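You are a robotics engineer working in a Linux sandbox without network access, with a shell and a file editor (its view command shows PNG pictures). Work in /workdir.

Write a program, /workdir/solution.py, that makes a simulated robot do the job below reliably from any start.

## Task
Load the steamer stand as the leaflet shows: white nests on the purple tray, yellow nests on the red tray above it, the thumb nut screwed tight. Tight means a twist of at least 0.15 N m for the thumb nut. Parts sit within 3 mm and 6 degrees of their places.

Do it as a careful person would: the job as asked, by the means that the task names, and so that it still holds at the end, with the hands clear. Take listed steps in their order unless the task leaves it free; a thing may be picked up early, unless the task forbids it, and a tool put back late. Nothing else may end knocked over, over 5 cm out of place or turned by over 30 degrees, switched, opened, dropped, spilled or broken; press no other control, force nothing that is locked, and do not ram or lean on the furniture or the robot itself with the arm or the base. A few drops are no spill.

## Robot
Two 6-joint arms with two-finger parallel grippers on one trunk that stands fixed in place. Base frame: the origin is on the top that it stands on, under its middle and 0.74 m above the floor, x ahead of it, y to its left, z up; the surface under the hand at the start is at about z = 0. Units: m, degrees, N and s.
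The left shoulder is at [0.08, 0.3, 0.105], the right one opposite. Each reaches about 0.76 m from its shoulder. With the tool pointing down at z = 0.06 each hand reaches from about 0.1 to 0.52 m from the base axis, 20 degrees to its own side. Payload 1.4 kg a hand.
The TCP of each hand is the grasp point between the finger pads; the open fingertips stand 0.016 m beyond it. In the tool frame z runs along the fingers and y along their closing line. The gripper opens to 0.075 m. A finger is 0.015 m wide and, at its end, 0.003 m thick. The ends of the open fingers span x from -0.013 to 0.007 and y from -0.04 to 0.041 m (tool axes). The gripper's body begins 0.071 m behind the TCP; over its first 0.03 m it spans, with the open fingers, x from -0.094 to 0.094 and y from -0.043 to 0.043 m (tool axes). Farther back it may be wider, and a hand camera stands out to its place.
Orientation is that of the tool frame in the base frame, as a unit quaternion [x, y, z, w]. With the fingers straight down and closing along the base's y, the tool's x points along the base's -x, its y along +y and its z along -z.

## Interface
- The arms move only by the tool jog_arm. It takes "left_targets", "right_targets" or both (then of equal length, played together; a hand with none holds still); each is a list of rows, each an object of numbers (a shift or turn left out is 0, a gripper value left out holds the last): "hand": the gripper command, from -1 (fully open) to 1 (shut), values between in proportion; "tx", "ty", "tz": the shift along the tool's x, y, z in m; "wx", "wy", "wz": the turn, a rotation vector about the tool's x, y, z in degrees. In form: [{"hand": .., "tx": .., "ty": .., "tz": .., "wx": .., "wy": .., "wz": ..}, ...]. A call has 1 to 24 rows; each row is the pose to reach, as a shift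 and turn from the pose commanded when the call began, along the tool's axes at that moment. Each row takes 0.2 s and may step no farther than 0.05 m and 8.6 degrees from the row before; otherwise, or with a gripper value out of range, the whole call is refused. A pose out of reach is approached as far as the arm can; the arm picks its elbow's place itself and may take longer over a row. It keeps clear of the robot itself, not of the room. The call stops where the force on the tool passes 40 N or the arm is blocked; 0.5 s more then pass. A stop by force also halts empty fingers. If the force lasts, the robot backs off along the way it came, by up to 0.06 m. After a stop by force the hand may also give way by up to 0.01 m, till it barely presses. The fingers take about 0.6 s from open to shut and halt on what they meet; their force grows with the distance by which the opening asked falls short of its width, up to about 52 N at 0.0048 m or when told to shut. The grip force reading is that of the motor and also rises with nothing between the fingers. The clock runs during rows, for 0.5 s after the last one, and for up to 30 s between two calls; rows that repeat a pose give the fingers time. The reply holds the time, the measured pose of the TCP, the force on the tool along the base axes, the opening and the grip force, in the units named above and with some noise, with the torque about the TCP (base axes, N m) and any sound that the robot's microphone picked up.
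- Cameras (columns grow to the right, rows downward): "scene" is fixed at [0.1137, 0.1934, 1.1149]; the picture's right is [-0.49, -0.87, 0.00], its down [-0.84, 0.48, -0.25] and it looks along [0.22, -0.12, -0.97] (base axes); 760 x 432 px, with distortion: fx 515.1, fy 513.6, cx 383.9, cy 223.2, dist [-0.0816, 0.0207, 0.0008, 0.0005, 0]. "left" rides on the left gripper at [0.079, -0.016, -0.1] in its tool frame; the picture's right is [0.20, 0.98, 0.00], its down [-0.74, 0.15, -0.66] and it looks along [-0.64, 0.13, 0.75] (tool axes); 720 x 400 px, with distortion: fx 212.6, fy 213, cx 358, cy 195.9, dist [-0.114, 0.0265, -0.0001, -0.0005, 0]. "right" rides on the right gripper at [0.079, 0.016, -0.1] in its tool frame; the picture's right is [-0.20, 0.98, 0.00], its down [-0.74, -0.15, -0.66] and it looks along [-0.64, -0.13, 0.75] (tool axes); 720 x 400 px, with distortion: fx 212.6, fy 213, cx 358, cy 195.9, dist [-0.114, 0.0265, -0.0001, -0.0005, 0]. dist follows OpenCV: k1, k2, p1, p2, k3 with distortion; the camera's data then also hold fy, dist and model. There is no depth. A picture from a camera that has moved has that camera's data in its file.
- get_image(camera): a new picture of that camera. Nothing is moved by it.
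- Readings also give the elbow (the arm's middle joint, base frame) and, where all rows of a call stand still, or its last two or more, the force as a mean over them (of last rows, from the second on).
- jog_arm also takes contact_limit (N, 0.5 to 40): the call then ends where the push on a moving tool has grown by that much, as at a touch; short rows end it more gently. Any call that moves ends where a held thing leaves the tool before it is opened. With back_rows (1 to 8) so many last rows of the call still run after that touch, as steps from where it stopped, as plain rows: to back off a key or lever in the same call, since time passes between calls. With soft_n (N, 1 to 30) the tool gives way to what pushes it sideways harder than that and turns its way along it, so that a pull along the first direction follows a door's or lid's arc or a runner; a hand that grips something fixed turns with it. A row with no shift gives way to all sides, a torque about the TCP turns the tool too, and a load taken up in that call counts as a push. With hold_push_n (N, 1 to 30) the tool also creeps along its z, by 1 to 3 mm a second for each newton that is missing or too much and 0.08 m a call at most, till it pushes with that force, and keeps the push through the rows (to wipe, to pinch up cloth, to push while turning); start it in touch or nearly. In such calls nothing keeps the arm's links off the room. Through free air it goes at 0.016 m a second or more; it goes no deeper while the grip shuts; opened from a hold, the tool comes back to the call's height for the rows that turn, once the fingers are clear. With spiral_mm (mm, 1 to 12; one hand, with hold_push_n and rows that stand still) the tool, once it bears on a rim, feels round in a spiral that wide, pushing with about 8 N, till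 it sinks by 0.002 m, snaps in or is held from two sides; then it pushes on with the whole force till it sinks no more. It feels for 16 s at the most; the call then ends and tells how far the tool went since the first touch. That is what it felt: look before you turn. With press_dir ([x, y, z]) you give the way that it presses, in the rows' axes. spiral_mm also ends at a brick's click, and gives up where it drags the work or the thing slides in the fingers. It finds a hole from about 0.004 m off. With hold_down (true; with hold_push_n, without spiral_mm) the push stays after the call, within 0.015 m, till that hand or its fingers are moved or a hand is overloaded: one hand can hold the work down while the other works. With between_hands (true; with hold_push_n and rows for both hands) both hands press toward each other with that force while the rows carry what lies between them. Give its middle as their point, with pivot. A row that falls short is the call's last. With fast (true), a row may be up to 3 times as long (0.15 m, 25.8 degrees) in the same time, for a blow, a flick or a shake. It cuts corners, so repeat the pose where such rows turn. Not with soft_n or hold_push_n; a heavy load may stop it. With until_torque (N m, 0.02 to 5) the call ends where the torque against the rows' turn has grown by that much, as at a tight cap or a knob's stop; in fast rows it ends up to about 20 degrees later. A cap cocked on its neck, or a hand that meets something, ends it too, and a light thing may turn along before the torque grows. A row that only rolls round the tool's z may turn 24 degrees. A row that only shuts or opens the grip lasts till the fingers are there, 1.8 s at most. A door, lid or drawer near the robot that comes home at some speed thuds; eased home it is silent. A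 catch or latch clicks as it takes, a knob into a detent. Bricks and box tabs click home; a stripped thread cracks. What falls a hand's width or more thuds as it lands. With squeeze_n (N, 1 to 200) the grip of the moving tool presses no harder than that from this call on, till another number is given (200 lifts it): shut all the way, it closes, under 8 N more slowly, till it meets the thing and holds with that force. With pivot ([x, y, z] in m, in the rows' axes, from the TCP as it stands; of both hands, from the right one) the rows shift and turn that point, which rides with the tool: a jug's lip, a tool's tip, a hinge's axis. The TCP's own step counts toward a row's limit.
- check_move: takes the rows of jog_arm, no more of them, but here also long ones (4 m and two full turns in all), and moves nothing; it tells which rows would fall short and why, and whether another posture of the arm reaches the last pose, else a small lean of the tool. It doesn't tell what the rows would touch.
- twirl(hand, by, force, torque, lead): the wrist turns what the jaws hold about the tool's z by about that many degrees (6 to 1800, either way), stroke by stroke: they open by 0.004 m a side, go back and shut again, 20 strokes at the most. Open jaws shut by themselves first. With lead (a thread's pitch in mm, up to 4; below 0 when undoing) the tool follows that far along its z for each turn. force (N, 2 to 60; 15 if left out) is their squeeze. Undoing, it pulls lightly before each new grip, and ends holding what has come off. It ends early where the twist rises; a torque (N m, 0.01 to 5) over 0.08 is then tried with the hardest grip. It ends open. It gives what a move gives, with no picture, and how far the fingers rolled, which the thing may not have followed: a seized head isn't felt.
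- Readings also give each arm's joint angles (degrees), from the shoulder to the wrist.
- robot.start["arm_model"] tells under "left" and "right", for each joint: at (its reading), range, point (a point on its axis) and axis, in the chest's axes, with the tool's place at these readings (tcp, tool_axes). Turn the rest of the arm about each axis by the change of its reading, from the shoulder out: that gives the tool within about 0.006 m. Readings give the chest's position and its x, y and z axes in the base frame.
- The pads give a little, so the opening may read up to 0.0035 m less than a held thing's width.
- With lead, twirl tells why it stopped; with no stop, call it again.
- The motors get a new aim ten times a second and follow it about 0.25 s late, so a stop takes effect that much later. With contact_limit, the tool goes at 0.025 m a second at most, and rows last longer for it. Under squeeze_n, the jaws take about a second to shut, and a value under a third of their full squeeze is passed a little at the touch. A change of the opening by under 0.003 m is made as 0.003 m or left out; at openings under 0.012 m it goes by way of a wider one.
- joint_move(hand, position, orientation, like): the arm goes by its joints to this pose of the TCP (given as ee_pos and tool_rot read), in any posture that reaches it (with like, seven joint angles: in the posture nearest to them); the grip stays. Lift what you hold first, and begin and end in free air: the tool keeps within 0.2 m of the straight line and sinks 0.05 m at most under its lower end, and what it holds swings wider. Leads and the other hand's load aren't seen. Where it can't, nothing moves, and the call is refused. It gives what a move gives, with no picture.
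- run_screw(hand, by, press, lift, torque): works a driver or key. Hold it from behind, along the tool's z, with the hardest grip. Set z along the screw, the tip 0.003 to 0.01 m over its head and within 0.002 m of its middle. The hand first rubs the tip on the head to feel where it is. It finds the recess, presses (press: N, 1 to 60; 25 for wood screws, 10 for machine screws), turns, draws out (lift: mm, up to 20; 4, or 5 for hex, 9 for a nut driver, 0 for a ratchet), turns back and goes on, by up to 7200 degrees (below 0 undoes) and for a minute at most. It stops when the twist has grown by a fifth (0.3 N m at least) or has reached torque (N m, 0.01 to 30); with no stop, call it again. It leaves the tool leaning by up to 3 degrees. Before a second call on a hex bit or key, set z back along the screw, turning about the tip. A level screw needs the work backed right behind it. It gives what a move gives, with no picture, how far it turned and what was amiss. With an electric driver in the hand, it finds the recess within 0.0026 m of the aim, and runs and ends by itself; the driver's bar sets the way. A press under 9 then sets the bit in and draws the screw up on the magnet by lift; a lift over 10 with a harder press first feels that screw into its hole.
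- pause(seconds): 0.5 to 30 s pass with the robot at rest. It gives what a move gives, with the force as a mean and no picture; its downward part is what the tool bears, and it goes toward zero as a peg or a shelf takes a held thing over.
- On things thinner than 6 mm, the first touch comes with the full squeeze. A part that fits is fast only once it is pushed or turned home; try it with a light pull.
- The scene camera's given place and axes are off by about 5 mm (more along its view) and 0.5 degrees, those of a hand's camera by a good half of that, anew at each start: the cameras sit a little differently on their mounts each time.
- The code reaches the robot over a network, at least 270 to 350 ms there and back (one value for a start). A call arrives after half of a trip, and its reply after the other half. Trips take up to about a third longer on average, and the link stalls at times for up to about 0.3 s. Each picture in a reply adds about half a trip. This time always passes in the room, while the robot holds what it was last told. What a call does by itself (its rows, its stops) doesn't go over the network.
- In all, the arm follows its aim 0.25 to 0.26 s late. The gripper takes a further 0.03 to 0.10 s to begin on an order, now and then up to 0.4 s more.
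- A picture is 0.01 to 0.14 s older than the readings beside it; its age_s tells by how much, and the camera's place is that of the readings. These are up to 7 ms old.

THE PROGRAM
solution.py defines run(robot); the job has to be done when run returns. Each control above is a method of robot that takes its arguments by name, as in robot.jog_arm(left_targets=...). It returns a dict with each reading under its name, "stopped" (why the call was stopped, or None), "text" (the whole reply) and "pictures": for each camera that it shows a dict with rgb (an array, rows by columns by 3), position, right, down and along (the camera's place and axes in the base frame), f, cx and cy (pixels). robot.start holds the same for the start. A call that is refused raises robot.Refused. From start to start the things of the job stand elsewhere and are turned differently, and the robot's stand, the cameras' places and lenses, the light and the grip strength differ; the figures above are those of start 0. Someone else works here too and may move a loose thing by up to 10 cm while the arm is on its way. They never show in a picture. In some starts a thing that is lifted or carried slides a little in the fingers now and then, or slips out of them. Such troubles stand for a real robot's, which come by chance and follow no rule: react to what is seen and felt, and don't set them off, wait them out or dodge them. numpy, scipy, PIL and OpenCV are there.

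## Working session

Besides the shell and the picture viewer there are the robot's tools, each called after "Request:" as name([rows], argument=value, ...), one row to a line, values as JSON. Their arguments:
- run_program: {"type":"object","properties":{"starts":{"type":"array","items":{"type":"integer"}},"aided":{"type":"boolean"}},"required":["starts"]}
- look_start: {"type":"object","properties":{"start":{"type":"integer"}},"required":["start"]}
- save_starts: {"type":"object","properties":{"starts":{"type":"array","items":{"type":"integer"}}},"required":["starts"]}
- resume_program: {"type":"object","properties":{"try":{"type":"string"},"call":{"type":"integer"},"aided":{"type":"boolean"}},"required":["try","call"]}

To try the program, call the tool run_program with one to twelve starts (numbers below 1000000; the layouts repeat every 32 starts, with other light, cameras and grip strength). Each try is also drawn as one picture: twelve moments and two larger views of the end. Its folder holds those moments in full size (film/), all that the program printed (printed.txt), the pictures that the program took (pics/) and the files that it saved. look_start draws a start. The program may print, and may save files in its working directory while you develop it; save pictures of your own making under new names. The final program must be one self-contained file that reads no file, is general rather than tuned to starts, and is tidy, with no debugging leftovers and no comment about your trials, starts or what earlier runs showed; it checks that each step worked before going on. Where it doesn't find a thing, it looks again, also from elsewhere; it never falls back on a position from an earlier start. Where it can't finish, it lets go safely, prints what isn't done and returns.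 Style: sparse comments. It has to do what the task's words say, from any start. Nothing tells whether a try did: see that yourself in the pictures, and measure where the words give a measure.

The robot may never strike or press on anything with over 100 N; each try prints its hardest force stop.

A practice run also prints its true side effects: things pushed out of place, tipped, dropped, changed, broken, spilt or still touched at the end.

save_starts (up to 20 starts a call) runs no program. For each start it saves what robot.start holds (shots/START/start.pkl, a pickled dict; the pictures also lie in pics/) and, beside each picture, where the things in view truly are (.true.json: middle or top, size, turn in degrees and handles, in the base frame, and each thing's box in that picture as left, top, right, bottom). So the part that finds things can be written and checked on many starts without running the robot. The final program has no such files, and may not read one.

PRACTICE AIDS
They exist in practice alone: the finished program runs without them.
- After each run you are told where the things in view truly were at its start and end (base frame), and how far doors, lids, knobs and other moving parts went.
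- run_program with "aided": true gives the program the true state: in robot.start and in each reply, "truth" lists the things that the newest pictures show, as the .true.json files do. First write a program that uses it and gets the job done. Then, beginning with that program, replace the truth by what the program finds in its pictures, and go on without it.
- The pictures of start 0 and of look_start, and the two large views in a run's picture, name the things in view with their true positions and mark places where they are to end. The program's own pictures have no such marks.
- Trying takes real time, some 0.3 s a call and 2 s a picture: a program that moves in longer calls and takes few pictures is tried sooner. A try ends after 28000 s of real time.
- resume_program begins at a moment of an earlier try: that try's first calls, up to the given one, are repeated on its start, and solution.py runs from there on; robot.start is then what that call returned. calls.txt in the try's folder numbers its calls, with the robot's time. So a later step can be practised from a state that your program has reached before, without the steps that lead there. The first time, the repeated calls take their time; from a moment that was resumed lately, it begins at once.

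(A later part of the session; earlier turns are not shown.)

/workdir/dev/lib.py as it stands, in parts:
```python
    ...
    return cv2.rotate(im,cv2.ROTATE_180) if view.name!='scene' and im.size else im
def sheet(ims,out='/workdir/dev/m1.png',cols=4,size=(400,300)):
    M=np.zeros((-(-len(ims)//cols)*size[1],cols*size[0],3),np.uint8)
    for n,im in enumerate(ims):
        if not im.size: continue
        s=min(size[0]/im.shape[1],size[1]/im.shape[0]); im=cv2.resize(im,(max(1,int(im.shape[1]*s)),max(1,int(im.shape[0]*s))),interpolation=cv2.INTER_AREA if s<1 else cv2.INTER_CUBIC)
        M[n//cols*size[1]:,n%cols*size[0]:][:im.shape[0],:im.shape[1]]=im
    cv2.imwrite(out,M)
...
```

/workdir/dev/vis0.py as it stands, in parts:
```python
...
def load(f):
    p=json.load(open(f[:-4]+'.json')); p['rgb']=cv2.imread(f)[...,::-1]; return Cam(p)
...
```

```bash
cd /workdir && awk '/CHECKPOINT calibrated/{f=1} f' runs/011_start3/notes.txt | grep -v " plan \|travel" | cut -c1-210 | head -120
```

```text
 128.8 #50 CHECKPOINT calibrated after call 50
 128.8 #50 chosen left tilt 40 cost 4.4 [ 0.25  0.31 -0.  ] -> [0.35 0.06 0.03]
 139.9 #55 match left stand 59 71 [ 2.61 -1.44 -0.38] [0.2  0.14 0.  ] True
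 139.9 #55 measured left stand off 9.2 sightings 1 TRUE [0.345, 0.07, 0.074] err [ 3.72  2.53 -0.05] yaw -90/-0 tilt 0
 139.9 #55 votes 0 5.6
 145.3 #58 match left stand 42 64 [-0.18  0.17 -0.67] [ 0.73 -0.09 -0.  ] True
 145.3 #58 measured left stand off 0.2 sightings 2 TRUE [0.345, 0.07, 0.074] err [ 3.61  2.52 -0.1 ] yaw -90/-0 tilt 0
 145.3 #58 votes 0 5.5
 152.2 #61 match left stand 45 60 [ 0.31 -0.47 -0.32] [-0.43 -0.06  0.  ] True
 152.2 #61 measured left stand off 0.6 sightings 3 TRUE [0.345, 0.07, 0.074] err [ 3.56  2.31 -0.16] yaw -90/-0 tilt 0
 152.2 #61 votes 9 6.0
 152.2 #61 stand TRUE [0.345, 0.07, 0.074] err [ 3.54  2.38 -0.16] yaw -90/0 tilt 0
 152.2 #61 chosen left tilt 40 cost 4.4 [ 0.25  0.31 -0.  ] -> [0.35 0.07 0.03]
 158.2 #63 match left purple 187 208 [-0.72  0.64  1.  ] [0.28 0.2  0.24] True
 158.2 #63 measured left purple off 1.0 sightings 6 TRUE [0.251, 0.308, 0.025] err [ 3.67  2.76 -0.03] yaw -27/63 tilt 0
 161.6 #65 match left purple 214 244 [-0.35 -0.13  0.15] [0.1  0.06 0.49] True
 161.6 #65 measured left purple off 0.4 sightings 1 TRUE [0.251, 0.308, 0.025] err [3.71 2.41 0.05] yaw -27/63 tilt 0
 164.1 #67 match left purple 225 262 [-0.25 -0.45  0.  ] [-0.09 -0.07 -0.1 ] True
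 164.1 #67 measured left purple off 0.5 sightings 2 TRUE [0.251, 0.308, 0.025] err [3.82 2.23 0.06] yaw -27/63 tilt 0
 166.7 #69 match left purple 212 275 [0.36 0.08 0.24] [-0.04 -0.08  0.13] True
 166.7 #69 measured left purple off 0.4 sightings 3 TRUE [0.251, 0.308, 0.025] err [3.8  2.27 0.09] yaw -27/63 tilt 0
 171.6 #70 gripped purple width 26.4 9.5
 171.6 #71 hold purple 207 275 [0.08 0.1  0.09] [ 0.09 -0.08  0.1 ]
 171.6 #71    held TRUE [0.251, 0.309, 0.025] err [3.77 1.34 0.18] yaw -27/64 tilt 0 lean 0.1 pad [ 0.66  0.06 42.29]
 174.2 #73 hold purple 230 275 [ 0.28  0.08 -4.58] [-0.37 -0.96  2.12]
 174.2 #73    held TRUE [0.25, 0.309, 0.054] err [3.2  1.09 0.12] yaw -25/66 tilt 1 lean 1.0 pad [ 1.17 -0.35 46.85]
 179.9 #75 hold purple 212 274 [-0.15  0.02 -0.01] [-0.03  0.02 -0.06]
 179.9 #75    held TRUE [0.342, 0.073, 0.179] err [3.09 2.27 0.31] yaw -90/-0 tilt 1 lean 0.9 pad [ 1.3  -0.4  46.86]
 182.2 #76 settled 0.8
 182.2 #77 hold purple 210 274 [ 0.02 -0.01  0.01] [ 0.  0. -0.]
 182.2 #77    held TRUE [0.346, 0.07, 0.18] err [3.07 2.7  0.09] yaw -90/-0 tilt 0 lean 0.2 pad [ 1.28 -0.38 46.85]
 185.1 #79 hold purple 207 274 [ 0.    0.02 -0.01] [ 0.04 -0.02  0.04]
 185.1 #79    held TRUE [0.344, 0.07, 0.153] err [3.75 2.61 0.64] yaw -90/-0 tilt 1 lean 1.2 pad [ 1.29 -0.38 46.87]
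 185.1 #79 down 0.136 [-1.22  0.82 -6.97  0.76  0.88  0.05] [1.0, -0.8, -0.9] TRUE [0.345, 0.07, 0.074] err [ 3.57  2.1  -0.39] yaw -90/-0 tilt 0
 188.0 #81 hold purple 213 274 [-0.01  0.03  0.02] [0.01 0.   0.01]
 188.0 #81    held TRUE [0.345, 0.07, 0.132] err [3.8  2.87 0.8 ] yaw -90/-0 tilt 1 lean 0.8 pad [ 1.3  -0.4  46.85]
 188.0 #81 down 0.113 [-0.05  0.99 -4.32  0.54  0.61  0.19] [0.3, -1.2, 0.2] TRUE [0.345, 0.07, 0.074] err [ 3.57  2.1  -0.39] yaw -90/-0 tilt 0
 191.2 #83 hold purple 218 274 [-0.02 -0.01  0.02] [-0.03 -0.02 -0.  ]
 191.2 #83    held TRUE [0.345, 0.07, 0.099] err [3.69 2.37 0.29] yaw -90/-0 tilt 1 lean 0.5 pad [ 1.34 -0.42 46.83]
 191.2 #83 down 0.078 [-0.06  0.42 -3.57  0.38  0.37  0.08] [-0.4, 0.4, -1.8] TRUE [0.345, 0.07, 0.074] err [ 3.57  2.1  -0.39] yaw -90/-0 tilt 0
 194.8 #85 hold purple 214 274 [ 0.02 -0.12  0.07] [-0.15 -0.01 -0.01]
 194.8 #85    held TRUE [0.345, 0.07, 0.057] err [4.06 2.12 0.23] yaw -90/-0 tilt 0 lean 0.1 pad [ 1.33 -0.42 46.76]
 194.8 #85 down 0.033 [ 0.44  0.02 -0.38  0.03  0.1   0.09] [-1.6, 0.7, -0.2] TRUE [0.345, 0.07, 0.074] err [ 3.57  2.1  -0.39] yaw -90/-0 tilt 0
 200.2 #88 match left purple 138 155 [-0.41 -0.37  0.53] [-0.04  0.17 -0.24] True
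 200.2 #88 measured left purple off 0.6 sightings 1 TRUE [0.345, 0.07, 0.057] err [3.27 1.72 0.04] yaw -90/-1 tilt 0
 200.2 #88 CHECKPOINT purple after call 88
 200.2 #88 chosen left tilt 5 cost 0.2 [0.47 0.34 0.  ] -> [0.41 0.07 0.04]
 207.7 #91 match left white 80 90 [-1.57  1.41  0.67] [ 0.01  0.87 -0.  ] True
 207.7 #91 measured left white off 12.0 sightings 1 TRUE [0.465, 0.353, 0.009] err [3.9  0.79 0.04] yaw 58/-0 tilt 0
 210.7 #93 match left white 87 90 [3.44 0.49 0.35] [-0.23  0.65 -0.  ] True
 210.7 #93 measured left white off 0.7 sightings 1 TRUE [0.465, 0.353, 0.009] err [3.6  1.41 0.02] yaw 58/-0 tilt 0
 213.2 #95 match left white 83 90 [-0.06  0.17  0.16] [ 0.36  0.41 -0.  ] True
 213.2 #95 measured left white off 0.2 sightings 2 TRUE [0.465, 0.353, 0.009] err [3.61 1.51 0.03] yaw 58/-0 tilt 0
 215.5 #97 match left white 84 90 [0.06 0.39 0.03] [-0.05  0.46 -0.  ] True
 215.5 #97 measured left white off 0.4 sightings 3 TRUE [0.465, 0.353, 0.009] err [3.62 1.64 0.05] yaw 58/-0 tilt 0
 218.6 #98 gripped white width 55.2 5.2
 218.6 #99 hold white 61 67 [-0.05  0.54  0.13] [ 0.32  0.43 -0.  ]
 218.6 #99    held TRUE [0.465, 0.352, 0.009] err [3.55 3.13 0.18] yaw 58/10 tilt 0 lean 0.5 pad [ 0.36  0.33 14.04]
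 221.3 #101 hold white 64 68 [-0.29  0.18  0.28] [ 0.89  0.82 -0.  ]
 221.3 #101    held TRUE [0.466, 0.353, 0.039] err [3.47 0.97 0.87] yaw 58/10 tilt 1 lean 2.2 pad [ 0.46  0.37 13.76]
 225.3 #103 match left purple 205 213 [1.58 0.46 0.08] [-0.09 -0.13  0.31] True
 225.3 #103 measured left purple off 1.6 sightings 2 TRUE [0.345, 0.07, 0.057] err [ 4.12  1.72 -0.12] yaw -90/-0 tilt 0
 228.3 #105 match left purple 156 164 [-0.09 -0.02  0.56] [0.03 0.15 0.11] True
 228.3 #105 measured left purple off 0.1 sightings 1 TRUE [0.345, 0.07, 0.057] err [4.11 1.68 0.15] yaw -90/-0 tilt 0
 228.3 #105 hold white 66 69 [-0.18 -0.45  0.07] [-1.11  0.17 -0.  ]
 228.3 #105    held TRUE [0.404, 0.067, 0.075] err [3.18 2.96 0.63] yaw 8/-40 tilt 2 lean 1.3 pad [ 0.73  0.66 14.02]
 230.8 #107 match left purple 145 155 [-0.78 -0.6   0.32] [ 0.04  0.1  -0.19] True
 230.8 #107 measured left purple off 1.0 sightings 1 TRUE [0.345, 0.07, 0.057] err [3.37 1.06 0.16] yaw -90/-0 tilt 0
 230.8 #107 hold white 65 67 [-0.26 -0.06  0.22] [-0.52  0.43 -0.  ]
 230.8 #107    held TRUE [0.404, 0.07, 0.053] err [2.87 2.37 0.52] yaw 8/-40 tilt 1 lean 1.1 pad [ 0.88  0.6  13.92]
 245.0 #115 settled 1.1
 247.5 #116 lowered [1.04 0.29 4.08] [0.8, -0.3, 1.1]
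 251.4 #120 match left purple 129 150 [ 0.56  0.85 -0.13] [-0.05  0.07  0.07] True
 251.4 #120 measured left purple off 1.0 sightings 2 TRUE [0.345, 0.07, 0.057] err [3.68 1.52 0.13] yaw -90/-0 tilt 0
 251.4 #120 NEST TRUE [0.404, 0.068, 0.047] err [ 2.67  3.1  -0.9 ] yaw 9/-0 tilt 0 TRUE [0.345, 0.07, 0.057] err [3.68 1.52 0.13] yaw -90/-0 tilt 0
 251.4 #120 chosen left tilt 10 cost 0.3 [0.49 0.1  0.  ] -> [0.35 0.01 0.04]
 256.1 #122 match left white 71 78 [0.65 0.31 0.77] [-0.03  0.34  0.  ] True
 256.1 #122 measured left white off 10.4 sightings 1 TRUE [0.483, 0.11, 0.009] err [4.13 2.28 0.04] yaw 53/-0 tilt 0
 259.0 #124 match left white 68 71 [-1.01 -0.4   0.19] [ 0.23  0.47 -0.  ] True
 259.0 #124 measured left white off 1.1 sightings 1 TRUE [0.483, 0.11, 0.009] err [3.28 1.86 0.02] yaw 53/-0 tilt 0
 261.5 #126 match left white 63 65 [ 0.24 -0.16 -0.09] [ 0.54  0.   -0.  ] True
 261.5 #126 measured left white off 0.3 sightings 2 TRUE [0.483, 0.11, 0.009] err [3.39 1.78 0.01] yaw 53/-0 tilt 0
 265.8 #129 match left white 57 60 [ 0.23 -0.09 -0.27] [ 0.01 -0.1   0.  ] True
 265.8 #129 measured left white off 0.2 sightings 3 TRUE [0.483, 0.11, 0.009] err [ 3.46  1.74 -0.02] yaw 53/-0 tilt 0
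 268.7 #130 gripped white width 55.2 4.2
 268.7 #131 hold white 41 41 [-0.04 -0.05  0.08] [0.02 0.16 0.  ]
 268.7 #131    held TRUE [0.483, 0.11, 0.009] err [3.43 1.7  0.06] yaw 53/-10 tilt 0 lean 0.2 pad [-0.38  0.39 15.39]
 271.4 #133 hold white 49 70 [-0.14 -0.16  0.23] [-0.11  1.53  0.  ]
 271.4 #133    held TRUE [0.484, 0.109, 0.044] err [ 3.05  2.31 -0.53] yaw 53/-10 tilt 0 lean 1.5 pad [-0.64  0.52 15.15]
 279.7 #137 match left purple 125 135 [-0.15 -0.09  0.59] [ 0.07 -0.09  0.  ] True
 279.7 #137 measured left purple off 0.2 sightings 1 TRUE [0.345, 0.07, 0.057] err [3.67 1.38 0.25] yaw -90/-0 tilt 0
 279.7 #137 hold white 63 70 [-0.28 -0.02  0.51] [0.17 0.11 0.  ]
 279.7 #137    held TRUE [0.345, 0.011, 0.075] err [3.41 2.5  0.93] yaw -7/-70 tilt 2 lean 0.2 pad [-0.4   0.59 14.68]
 282.2 #139 match left purple 117 133 [0.79 0.96 0.54] [-0.23 -0.23  0.17] True
 282.2 #139 measured left purple off 1.2 sightings 1 TRUE [0.345, 0.07, 0.057] err [4.62 2.26 0.25] yaw -90/-0 tilt 0
 282.2 #139 hold white 67 68 [-0.15 -0.25  0.03] [-0.54 -0.23 -0.  ]
 282.2 #139    held TRUE [0.344, 0.011, 0.053] err [4.27 3.21 0.46] yaw -8/-70 tilt 1 lean 1.0 pad [-0.21  0.69 14.62]
 284.5 #140 settled 0.9
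 287.0 #141 lowered [-0.26 -0.54  1.5 ] [-1.4, 1.5, 0.5]
 290.9 #145 match left purple 106 125 [-0.84 -0.6   0.22] [-0.1  -0.15 -0.16] True
 290.9 #145 measured left purple off 1.0 sightings 2 TRUE [0.345, 0.07, 0.057] err [4.18 1.94 0.29] yaw -90/-0 tilt 0
 290.9 #145 NEST TRUE [0.345, 0.01, 0.047] err [ 3.86  3.93 -0.68] yaw -9/-0 tilt 0 TRUE [0.345, 0.07, 0.057] err [4.18 1.94 0.29] yaw -90/-0 tilt 0
 290.9 #145 chosen left tilt 5 cost 1.7 [0.47 0.21 0.  ] -> [0.29 0.07 0.04]
 296.5 #147 match left white 80 90 [0.69 0.89 0.62] [0.22 0.23 0.  ] True
 296.5 #147 measured left white off 11.4 sightings 1 TRUE [0.459, 0.221, 0.009] err [3.99 1.91 0.04] yaw 120/-0 tilt 0
 299.8 #149 match left white 89 90 [1.58 0.62 0.09] [ 0.15  0.35 -0.  ] True
 299.8 #149 measured left white off 0.8 sightings 1 TRUE [0.459, 0.221, 0.009] err [3.66 2.53 0.01] yaw 120/-0 tilt 0
 302.4 #151 match left white 86 90 [ 0.21 -0.42 -0.1 ] [0.21 0.39 0.  ] True
 302.4 #151 measured left white off 0.5 sightings 2 TRUE [0.459, 0.221, 0.009] err [3.77 2.34 0.01] yaw 120/-0 tilt 0
 304.7 #153 match left white 87 90 [-0.04 -0.35  0.  ] [-0.    0.64 -0.  ] True
 304.7 #153 measured left white off 0.4 sightings 3 TRUE [0.459, 0.221, 0.009] err [3.81 2.28 0.01] yaw 120/-0 tilt 0
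 307.9 #154 gripped white width 55.2 6.3
 307.9 #155 hold white 66 69 [ 0.07 -1.19  0.05] [-0.03  0.36 -0.  ]
 307.9 #155    held TRUE [0.459, 0.22, 0.009] err [3.72 2.1  0.06] yaw 120/-10 tilt 0 lean 0.4 pad [-0.16  0.42 15.85]
 310.5 #157 hold white 62 69 [-0.28  0.09  0.27] [0.45 0.9  0.  ]
 310.5 #157    held TRUE [0.46, 0.22, 0.045] err [ 3.48  2.78 -0.17] yaw 120/-10 tilt 0 lean 1.2 pad [-0.13  0.45 15.58]
 319.5 #160 match left purple 124 175 [0.25 0.39 0.34] [ 0.04 -0.45 -0.03] True
 319.5 #160 measured left purple off 0.5 sightings 3 TRUE [0.345, 0.07, 0.057] err [4.23 1.9  0.3 ] yaw -90/-0 tilt 0
 323.0 #162 match left purple 100 113 [ 0.02 -0.14  0.56] [-0.17  0.25 -0.06] True
 323.0 #162 measured left purple off 0.1 sightings 1 TRUE [0.345, 0.07, 0.057] err [4.21 1.66 0.26] yaw -90/-0 tilt 0
```

View /workdir/runs/011_start3/film.png

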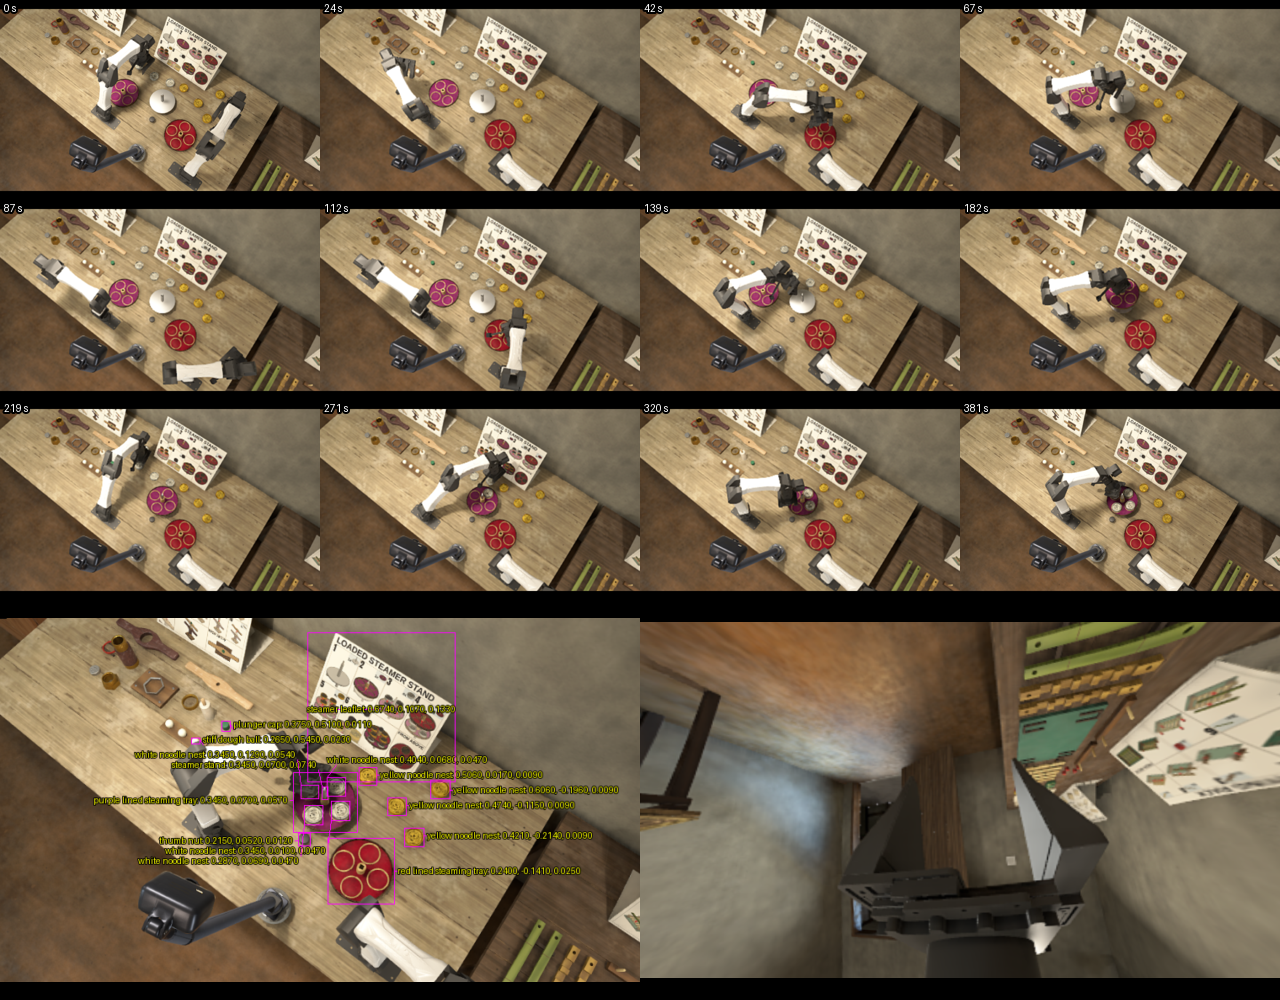

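```bash
cd /workdir && cat > dev/pics.py <<'E'
import pickle,sys,cv2,numpy as np
# usage: pics.py run:call run:call ...   (call = #n of notes)
ims=[];L={}
for a in sys.argv[1:]:
    r,n=a.split(':')
    if r not in L: L[r]=pickle.load(open(f'/workdir/runs/{r}/log.pkl','rb'))[1]
    for n in n.split(','):
        name,k,rep=L[r][int(n)-1]
        cam=k['camera']; im=cv2.imdecode(rep['pictures'][cam]['rgb'],1)[...,::-1]
        if cam!='scene': im=cv2.rotate(im,cv2.ROTATE_180)[:,110:610]
        im=cv2.resize(im,(500,400)) if cam!='scene' else cv2.copyMakeBorder(cv2.resize(im,(500,284),interpolation=cv2.INTER_AREA),0,116,0,0,0)
        im=im.copy(); cv2.putText(im,f'{r} #{n}',(5,20),0,.6,(0,255,0),2); ims.append(im)
while len(ims)%3: ims.append(0*ims[0])
cv2.imwrite('/workdir/dev/m1.png',np.vstack([np.hstack(ims[i:i+3]) for i in range(0,len(ims),3)]))
E
for s in 3 14 27 20; do echo == $s; grep -v " plan \|travel" runs/011_start$s/notes.txt | grep -B7 Traceback | cut -c1-200; done; grep -h "lowered\|settled\|gripped\|votes\|stand TRUE" runs/011_start{14,27,20}/notes.txt | cut -c1-120
```

```text
== 3
 374.5 #189 match left purple 129 175 [-0.22  0.51 -0.32] [-0.05  0.07 -0.16] True
 374.5 #189 measured left purple off 0.6 sightings 3 TRUE [0.345, 0.07, 0.057] err [4.25 1.84 0.15] yaw -90/-0 tilt 0
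 377.5 #191 match left purple 80 106 [-0.32 -0.56  0.3 ] [-0.46  0.05 -0.22] True
 377.5 #191 measured left purple off 0.6 sightings 1 TRUE [0.345, 0.07, 0.057] err [3.9  1.41 0.09] yaw -90/-1 tilt 0
 377.5 #191 hold white 61 75 [-0.19 -0.34 -0.11] [-0.75  0.04  0.  ]
 377.5 #191    held TRUE [0.347, 0.127, 0.078] err [3.74 2.63 0.31] yaw 143/-80 tilt 2 lean 0.8 pad [ 0.57  0.42 14.73]
 379.9 #193 match left purple 41 72 [-0.59 -1.1   0.27] [-0.16 -0.03 -0.14] False
 379.9 #193 Traceback (most recent call last):
== 14
 373.4 #198 match left purple 111 177 [0.08 1.66 0.62] [-0.54 -0.18  0.14] True
 373.4 #198 measured left purple off 1.7 sightings 3 TRUE [0.365, -0.232, 0.057] err [ 1.98 -1.58 -0.05] yaw 89/-1 tilt 0
 376.4 #200 match left purple 93 148 [-0.19  0.89  0.94] [-0.64  0.19 -0.46] True
 376.4 #200 measured left purple off 0.9 sightings 1 TRUE [0.365, -0.232, 0.057] err [ 1.92 -4.29  0.14] yaw 89/-1 tilt 0
 376.4 #200 hold white 53 72 [-0.05  0.09 -0.03] [ 0.17 -0.36 -0.  ]
 376.4 #200    held TRUE [0.367, -0.177, 0.077] err [ 1.6  -3.03  0.1 ] yaw 139/-76 tilt 1 lean 0.6 pad [ 0.02 -0.22 15.63]
 378.9 #202 match left purple 47 82 [-1.2  -0.91  0.84] [-0.87 -0.18  0.  ] False
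 378.9 #202 Traceback (most recent call last):
== 27
 312.7 #151    held TRUE [0.56, 0.257, 0.036] err [ 4.    2.03 -0.66] yaw 157/-70 tilt 1 lean 1.7 pad [-0.19 -0.59 15.63]
 322.9 #154 match left purple 33 63 [ 2.35 -0.51  2.09] [-0.43 -0.74 -0.21] False
 326.2 #156 match left purple 82 111 [ 1.79 -0.2   1.43] [ 0.03 -0.78  0.36] True
 326.2 #156 measured left purple off 1.8 sightings 1 TRUE [0.269, 0.003, 0.057] err [ 4.01 -2.48  0.34] yaw -100/-10 tilt 0
 326.2 #156 hold white 63 73 [-0.05 -0.08 -0.31] [ 0.04  0.33 -0.  ]
 326.2 #156    held TRUE [0.211, 0.013, 0.074] err [ 3.58 -2.12  0.55] yaw -163/-30 tilt 1 lean 0.7 pad [-0.28 -0.47 16.3 ]
 328.6 #158 match left purple 59 95 [0.84 0.3  0.48] [-0.05 -0.28  0.12] False
 328.6 #158 Traceback (most recent call last):
== 20
 163.9 #70 measured left purple off 0.8 sightings 2 TRUE [0.25, 0.375, 0.025] err [-0.77  0.75  0.01] yaw 89/-1 tilt 0
 166.3 #72 match left purple 202 272 [-0.16  0.33 -0.14] [0.02 0.15 0.19] True
 166.3 #72 measured left purple off 0.4 sightings 3 TRUE [0.25, 0.375, 0.025] err [-0.76  0.91 -0.02] yaw 89/-1 tilt 0
 171.2 #73 gripped purple width 26.2 13.3
 171.2 #74 hold purple 203 276 [ 0.47  0.09 -0.03] [-0.04 -0.04  0.18]
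 171.2 #74    held TRUE [0.251, 0.375, 0.025] err [-1.3   1.01 -0.05] yaw 89/-1 tilt 0 lean 0.1 pad [ 0.59 -0.51 42.4 ]
 173.9 #75   ! jog_arm {'stopped': 'stopped in row 7 (left hand): the held thing left the tool; the commanded pose is now the measured one', 'stopped in row 7 (left hand)': 'the held thing left the to
 173.9 #75 Traceback (most recent call last):
 133.9 #56 votes 2 5.0
 138.9 #59 votes 0 5.1
 143.9 #62 votes 81 5.7
 143.9 #62 stand TRUE [0.365, -0.232, 0.074] err [ 1.16 -3.75 -0.13] yaw -91/89 tilt 0
 161.7 #71 gripped purple width 26.3 11.8
 175.4 #79 settled 0.9
 217.2 #104 gripped white width 55.2 6.7
 235.5 #115 settled 0.9
 238.0 #116 lowered [0.42 0.68 1.66] [-1.5, 0.4, 0.1]
 259.9 #130 gripped white width 55.2 6.5
 280.0 #144 settled 0.8
 282.5 #145 lowered [0.36 0.96 1.28] [-1.1, 0.5, 1.0]
 304.1 #159 gripped white width 55.2 5.5
 331.5 #176 settled 1.4
 334.0 #177 lowered [ 0.76 -0.42  0.96] [-2.3, 0.1, 0.7]
 364.8 #192 gripped white width 55.2 6.5
 130.6 #54 votes 4 4.3
 135.6 #57 votes 62 4.5
 140.7 #60 votes 84 4.2
 140.7 #60 stand TRUE [0.268, 0.004, 0.074] err [ 3.88 -0.84 -0.49] yaw -100/80 tilt 0
 161.2 #71 gripped purple width 26.2 12.3
 182.4 #84 settled 1.9
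 258.2 #117 gripped white width 54.9 5.1
 272.0 #127 settled 1.0
 274.4 #128 lowered [-0.89 -0.79  1.6 ] [-0.7, 0.0, 1.3]
 309.9 #148 gripped white width 54.9 6.7
 139.4 #57 votes 5 5.3
 144.8 #60 votes 5 3.6
 150.8 #63 votes 13 4.9
 150.8 #63 stand TRUE [0.326, 0.059, 0.074] err [-2.66  1.27 -0.27] yaw -85/4 tilt 0
 171.2 #73 gripped purple width 26.2 13.3
```

```bash
cd /workdir && python dev/pics.py 011_start3:71,79,107,189,191,193 011_start27:154,156,158
```

```text
(no output)
```

View /workdir/dev/m1.png

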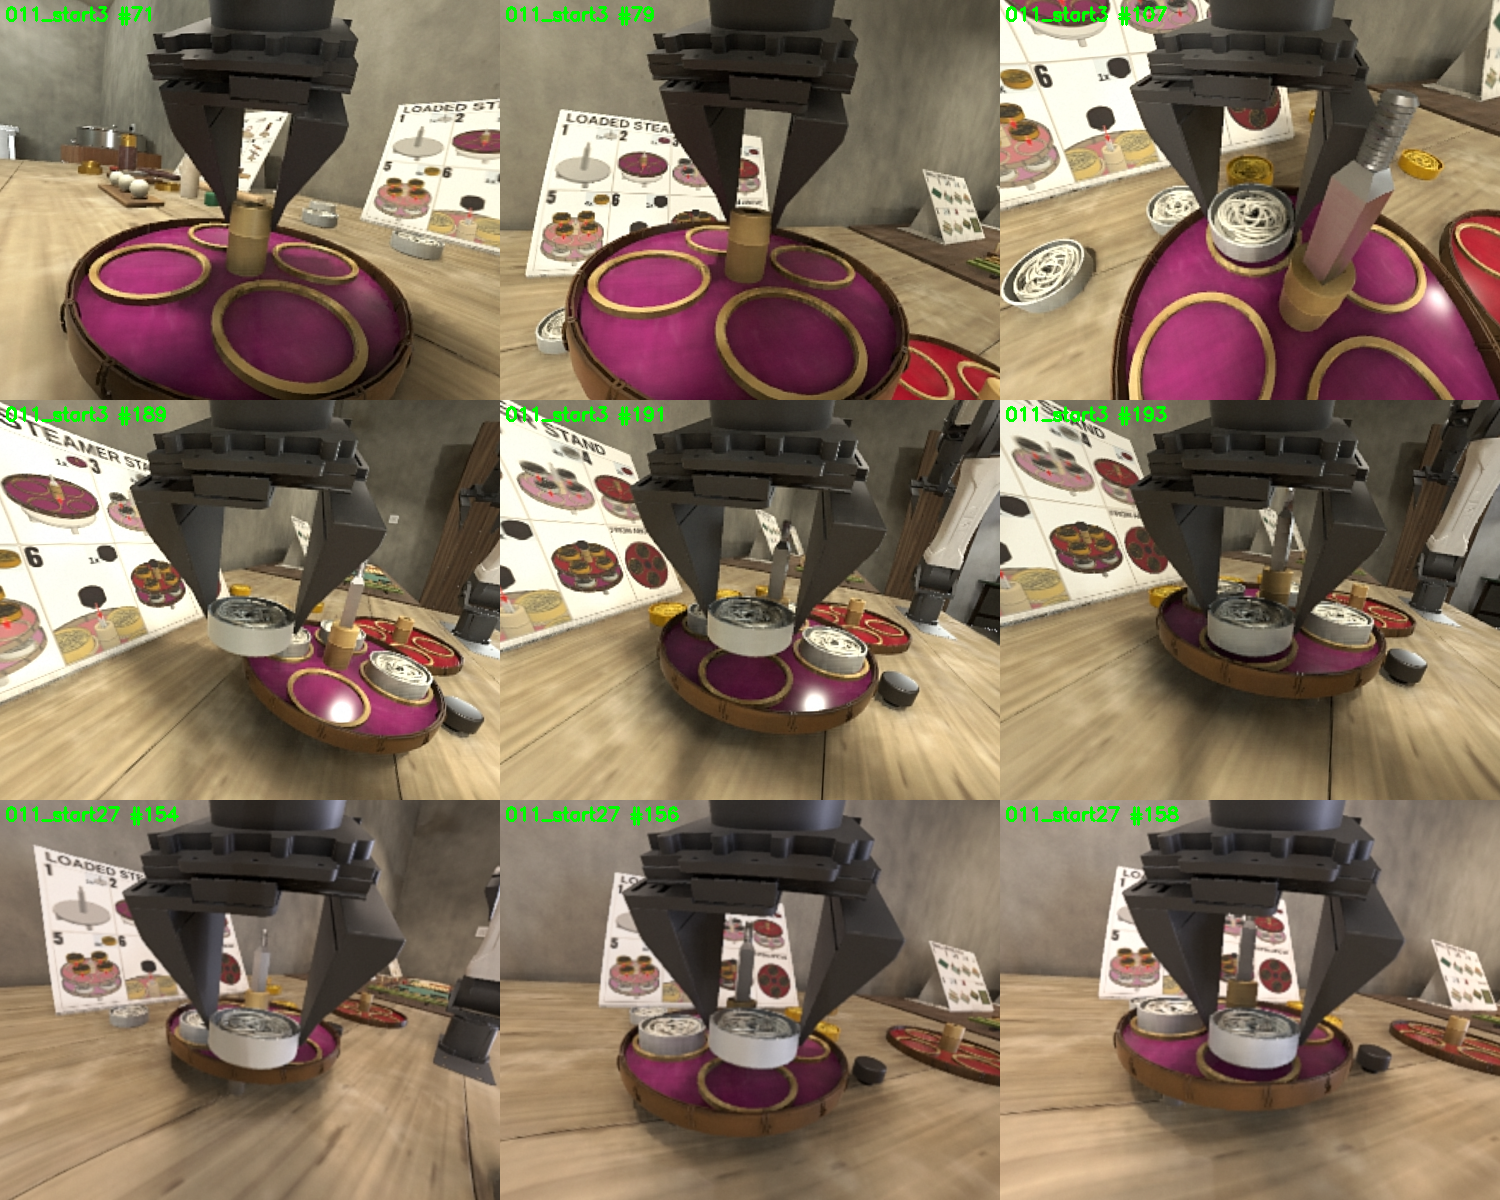

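```bash
cd /workdir && for s in 14 27; do echo == $s; grep "hold purple\|held TRUE.* 0.0[0-9]*\] .*pad \[.* 4[0-9]\.\|down\|held.*pad.* [45][0-9]\.[0-9]*\]" runs/011_start$s/notes.txt | cut -c1-200; done; python - <<'E'
import pickle,numpy as np
for s,a,b in ((3,69,86),(20,72,76)):
    L=pickle.load(open(f'/workdir/runs/011_start{s}/log.pkl','rb'))[1]
    for i in range(a-1,min(b,len(L))):
        n,k,r=L[i]
        if n=='jog_arm': print(s,i+1,len(k['left_targets']),k['left_targets'][-1].get('hand'),k.get('squeeze_n'),r['t'],r['left_width'],r['left_grip_force'],r['left_ft_force'],r['left_moment'])
print(L[72][2]['text'])
E
```

```text
== 14
 161.7 #72 hold purple 195 257 [-0.2   0.1   0.23] [0.03 0.05 0.05]
 161.7 #72    held TRUE [0.21, 0.034, 0.025] err [ 2.05 -1.87  0.46] yaw 133/43 tilt 0 lean 0.1 pad [ 0.2  -0.35 41.67]
 164.5 #74 hold purple 203 257 [0.09 0.01 0.02] [ 0.23 -0.31 -0.06]
 164.5 #74    held TRUE [0.209, 0.031, 0.055] err [ 1.76 -1.41  0.73] yaw 133/43 tilt 1 lean 0.8 pad [ 0.33 -0.19 41.65]
 169.8 #76 hold purple 196 257 [ 0.02 -0.04 -0.01] [-0.    0.04 -0.  ]
 169.8 #76    held TRUE [0.362, -0.233, 0.181] err [ 2.54 -3.82  0.87] yaw 89/-1 tilt 1 lean 0.9 pad [ 0.28 -0.15 41.66]
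 175.4 #80 hold purple 194 257 [-0.09 -0.02  0.04] [ 0.04 -0.02  0.02]
 175.4 #80    held TRUE [0.365, -0.233, 0.18] err [ 2.   -4.14  0.72] yaw 89/-1 tilt 1 lean 0.9 pad [ 0.38 -0.11 41.62]
 178.2 #82 hold purple 198 257 [ 0.13  0.1  -0.05] [-0.04  0.06  0.05]
 178.2 #82    held TRUE [0.364, -0.234, 0.159] err [ 1.8  -3.    0.96] yaw 89/-1 tilt 0 lean 0.3 pad [ 0.21 -0.23 41.67]
 178.2 #82 down 0.136 [-1.55  0.46 -0.88  0.25  0.17 -0.17] [0.8, 0.6, 0.0] TRUE [0.365, -0.232, 0.074] err [ 2.28 -5.38 -0.16] yaw -91/89 tilt 0
 181.1 #84 hold purple 178 260 [-2.82 -0.61  0.12] [-0.73  3.57 -0.48]
 181.1 #84    held TRUE [0.365, -0.232, 0.143] err [ 2.25 -3.35  0.53] yaw 89/-1 tilt 2 lean 2.2 pad [ 0.43 -0.13 41.66]
 181.1 #84 down 0.113 [-1.02  1.97  6.21 -0.12  2.19 -0.09] [-0.6, -1.7, -1.3] TRUE [0.365, -0.232, 0.074] err [ 2.28 -5.38 -0.16] yaw -91/89 tilt 0
 184.7 #86 hold purple 182 261 [-0.02  0.    0.03] [-0.06  0.03  0.03]
 184.7 #86    held TRUE [0.365, -0.232, 0.104] err [ 1.63 -3.83  0.92] yaw 89/-1 tilt 0 lean 0.3 pad [ 0.43 -0.18 41.63]
 184.7 #86 down 0.078 [-0.65  1.66  1.83  0.3  -0.06  0.26] [1.3, 0.7, -1.1] TRUE [0.365, -0.232, 0.074] err [ 2.28 -5.38 -0.16] yaw -91/89 tilt 0
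 188.3 #88 hold purple 182 263 [-0.18 -0.07 -0.05] [-0.09  0.31 -0.09]
 188.3 #88    held TRUE [0.365, -0.232, 0.06] err [ 1.43 -3.32  0.5 ] yaw 89/-1 tilt 0 lean 0.3 pad [ 0.38 -0.17 41.69]
 188.3 #88 down 0.033 [-0.86  2.14  2.66  0.25 -0.05  0.23] [-1.7, 0.2, -1.2] TRUE [0.365, -0.232, 0.074] err [ 2.28 -5.38 -0.16] yaw -91/89 tilt 0
== 27
 161.2 #72 hold purple 192 274 [-2.    1.5  -0.25] [0.04 0.01 0.  ]
 161.2 #72    held TRUE [0.247, 0.239, 0.025] err [ 6.03 -0.91 -0.34] yaw -71/19 tilt 0 lean 0.1 pad [ 0.61  0.87 42.81]
 163.8 #74 hold purple 203 277 [0.01 0.07 0.12] [ 0.12 -0.09  0.11]
 163.8 #74    held TRUE [0.248, 0.239, 0.056] err [ 4.05 -0.36 -0.09] yaw -71/19 tilt 0 lean 0.4 pad [ 0.68  0.88 42.68]
 168.8 #76 hold purple 202 277 [-0.02 -0.01  0.04] [-0.06 -0.05  0.  ]
 168.8 #76    held TRUE [0.267, 0.0, 0.184] err [ 3.9  -1.42  0.12] yaw -100/-10 tilt 1 lean 0.8 pad [ 0.74  0.84 42.65]
 182.4 #85 hold purple 203 277 [ 0.    0.03 -0.05] [0.02 0.01 0.09]
 185.4 #87 hold purple 206 277 [ 0.01  0.01 -0.03] [0.01 0.01 0.03]
 185.4 #87    held TRUE [0.268, 0.002, 0.161] err [ 4.37 -1.83  0.03] yaw -100/-10 tilt 0 lean 0.2 pad [ 0.71  0.82 42.74]
 185.4 #87 down 0.136 [-0.14  0.13  0.76  0.17 -0.02 -0.  ] [-0.8, -0.1, -1.2] TRUE [0.268, 0.004, 0.074] err [ 4.5  -3.92 -0.73] yaw -100/80 tilt 0
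 188.3 #89 hold purple 202 277 [-0.17 -0.33  0.03] [-0.36  0.15  0.01]
 188.3 #89    held TRUE [0.269, 0.003, 0.142] err [ 3.37 -0.72 -0.06] yaw -100/-10 tilt 1 lean 0.5 pad [ 0.77  0.89 42.71]
 188.3 #89 down 0.113 [-0.46  2.33  5.17  0.45 -0.13  0.11] [-0.8, -1.3, -0.6] TRUE [0.268, 0.004, 0.074] err [ 4.5  -3.92 -0.73] yaw -100/80 tilt 0
 191.5 #91 hold purple 198 277 [ 0.    0.01 -0.01] [ 0.02 -0.01  0.03]
 191.5 #91    held TRUE [0.268, 0.003, 0.101] err [ 4.96 -1.04 -0.04] yaw -100/-10 tilt 0 lean 0.1 pad [ 0.78  0.9  42.71]
 191.5 #91 down 0.078 [ 0.04  1.89 -1.55 -0.07  0.16  0.05] [0.3, 0.2, -1.0] TRUE [0.268, 0.004, 0.074] err [ 4.5  -3.92 -0.73] yaw -100/80 tilt 0
 194.9 #93 hold purple 203 277 [ 0.04 -0.05  0.03] [-0.03 -0.02 -0.03]
 194.9 #93    held TRUE [0.269, 0.003, 0.057] err [ 4.44 -0.55  0.85] yaw -100/-10 tilt 0 lean 0.2 pad [ 0.74  0.92 42.68]
 194.9 #93 down 0.033 [ 0.53  2.57  0.58  0.18 -0.04 -0.03] [0.5, 2.6, 0.1] TRUE [0.268, 0.004, 0.074] err [ 4.5  -3.92 -0.73] yaw -100/80 tilt 0
3 70 1 1.0 15 171.6 0.0264 9.5 [-1.2, 0.2, 0.4] [-0.08, -0.06, 0.02]
3 72 6 None None 174.2 0.0264 8.9 [-0.6, -0.2, -0.5] [0.02, -0.02, 0.02]
3 74 19 None None 179.9 0.0264 9.1 [0.0, 0.6, -2.2] [0.01, 0.03, 0.02]
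3 76 4 None None 182.2 0.0264 9.2 [-0.2, 1.5, -2.5] [-0.03, -0.01, 0.0]
3 78 7 None None 185.1 0.0264 9.5 [1.0, -0.8, -0.9] [0.01, 0.01, -0.01]
3 80 7 None None 188.0 0.0264 8.7 [0.3, -1.2, 0.2] [0.02, -0.01, 0.0]
3 82 9 None None 191.2 0.0264 9.2 [-0.4, 0.4, -1.8] [0.0, -0.05, 0.0]
3 84 10 None None 194.8 0.0264 9.1 [-1.6, 0.7, -0.2] [-0.05, -0.04, -0.01]
3 86 1 0.040000000000000036 None 196.8 0.0363 0.1 [-0.8, 1.0, -0.6] [0.01, -0.02, -0.01]
20 73 1 1.0 15 171.2 0.0262 13.3 [1.5, -0.8, -0.5] [-0.01, 0.02, -0.04]
20 75 7 None None 173.9 0.0122 0.1 [0.1, 1.0, -2.5] [0.0, -0.06, -0.05]
t: 171.2
left_ee_pos: [0.2483, 0.3695, 0.0474]
left_tool_rot: [-0.307, 0.894, 0.108, 0.308]
left_ft_force: [1.5, -0.8, -0.5]
left_mean force: [-0.37, -0.41, -0.27]
left_moment: [-0.01, 0.02, -0.04]
left_width: 0.0262
left_grip_force: 13.3
left_joint angles: [-11.5, -41.3, 0.0, 153.6, 32.7, 106.1, 21.3]
left_elbow: [-0.0908, 0.269, 0.304]
right_ee_pos: [0.0346, -0.5565, 0.2848]
right_tool_rot: [0.696, 0.635, -0.243, 0.233]
right_ft_force: [0.1, -0.8, 1.5]
right_mean force: [-0.57, -0.06, 0.38]
right_moment: [-0.04, -0.02, 0.01]
right_width: 0.0749
right_grip_force: 0.1
right_joint angles: [-96.7, -19.3, 0.0, 88.1, 71.9, 88.2, -0.8]
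right_elbow: [0.0681, -0.2328, 0.3539]
left joints allow a turn about the tool's z of: [10.0, -100.0]
chest position: [-0.0001, 0.0, 0.105]
chest axes: [[1.0, 0.0, 0.0], [0.0, 1.0, 0.0], [0.0, 0.0, 1.0]]
```

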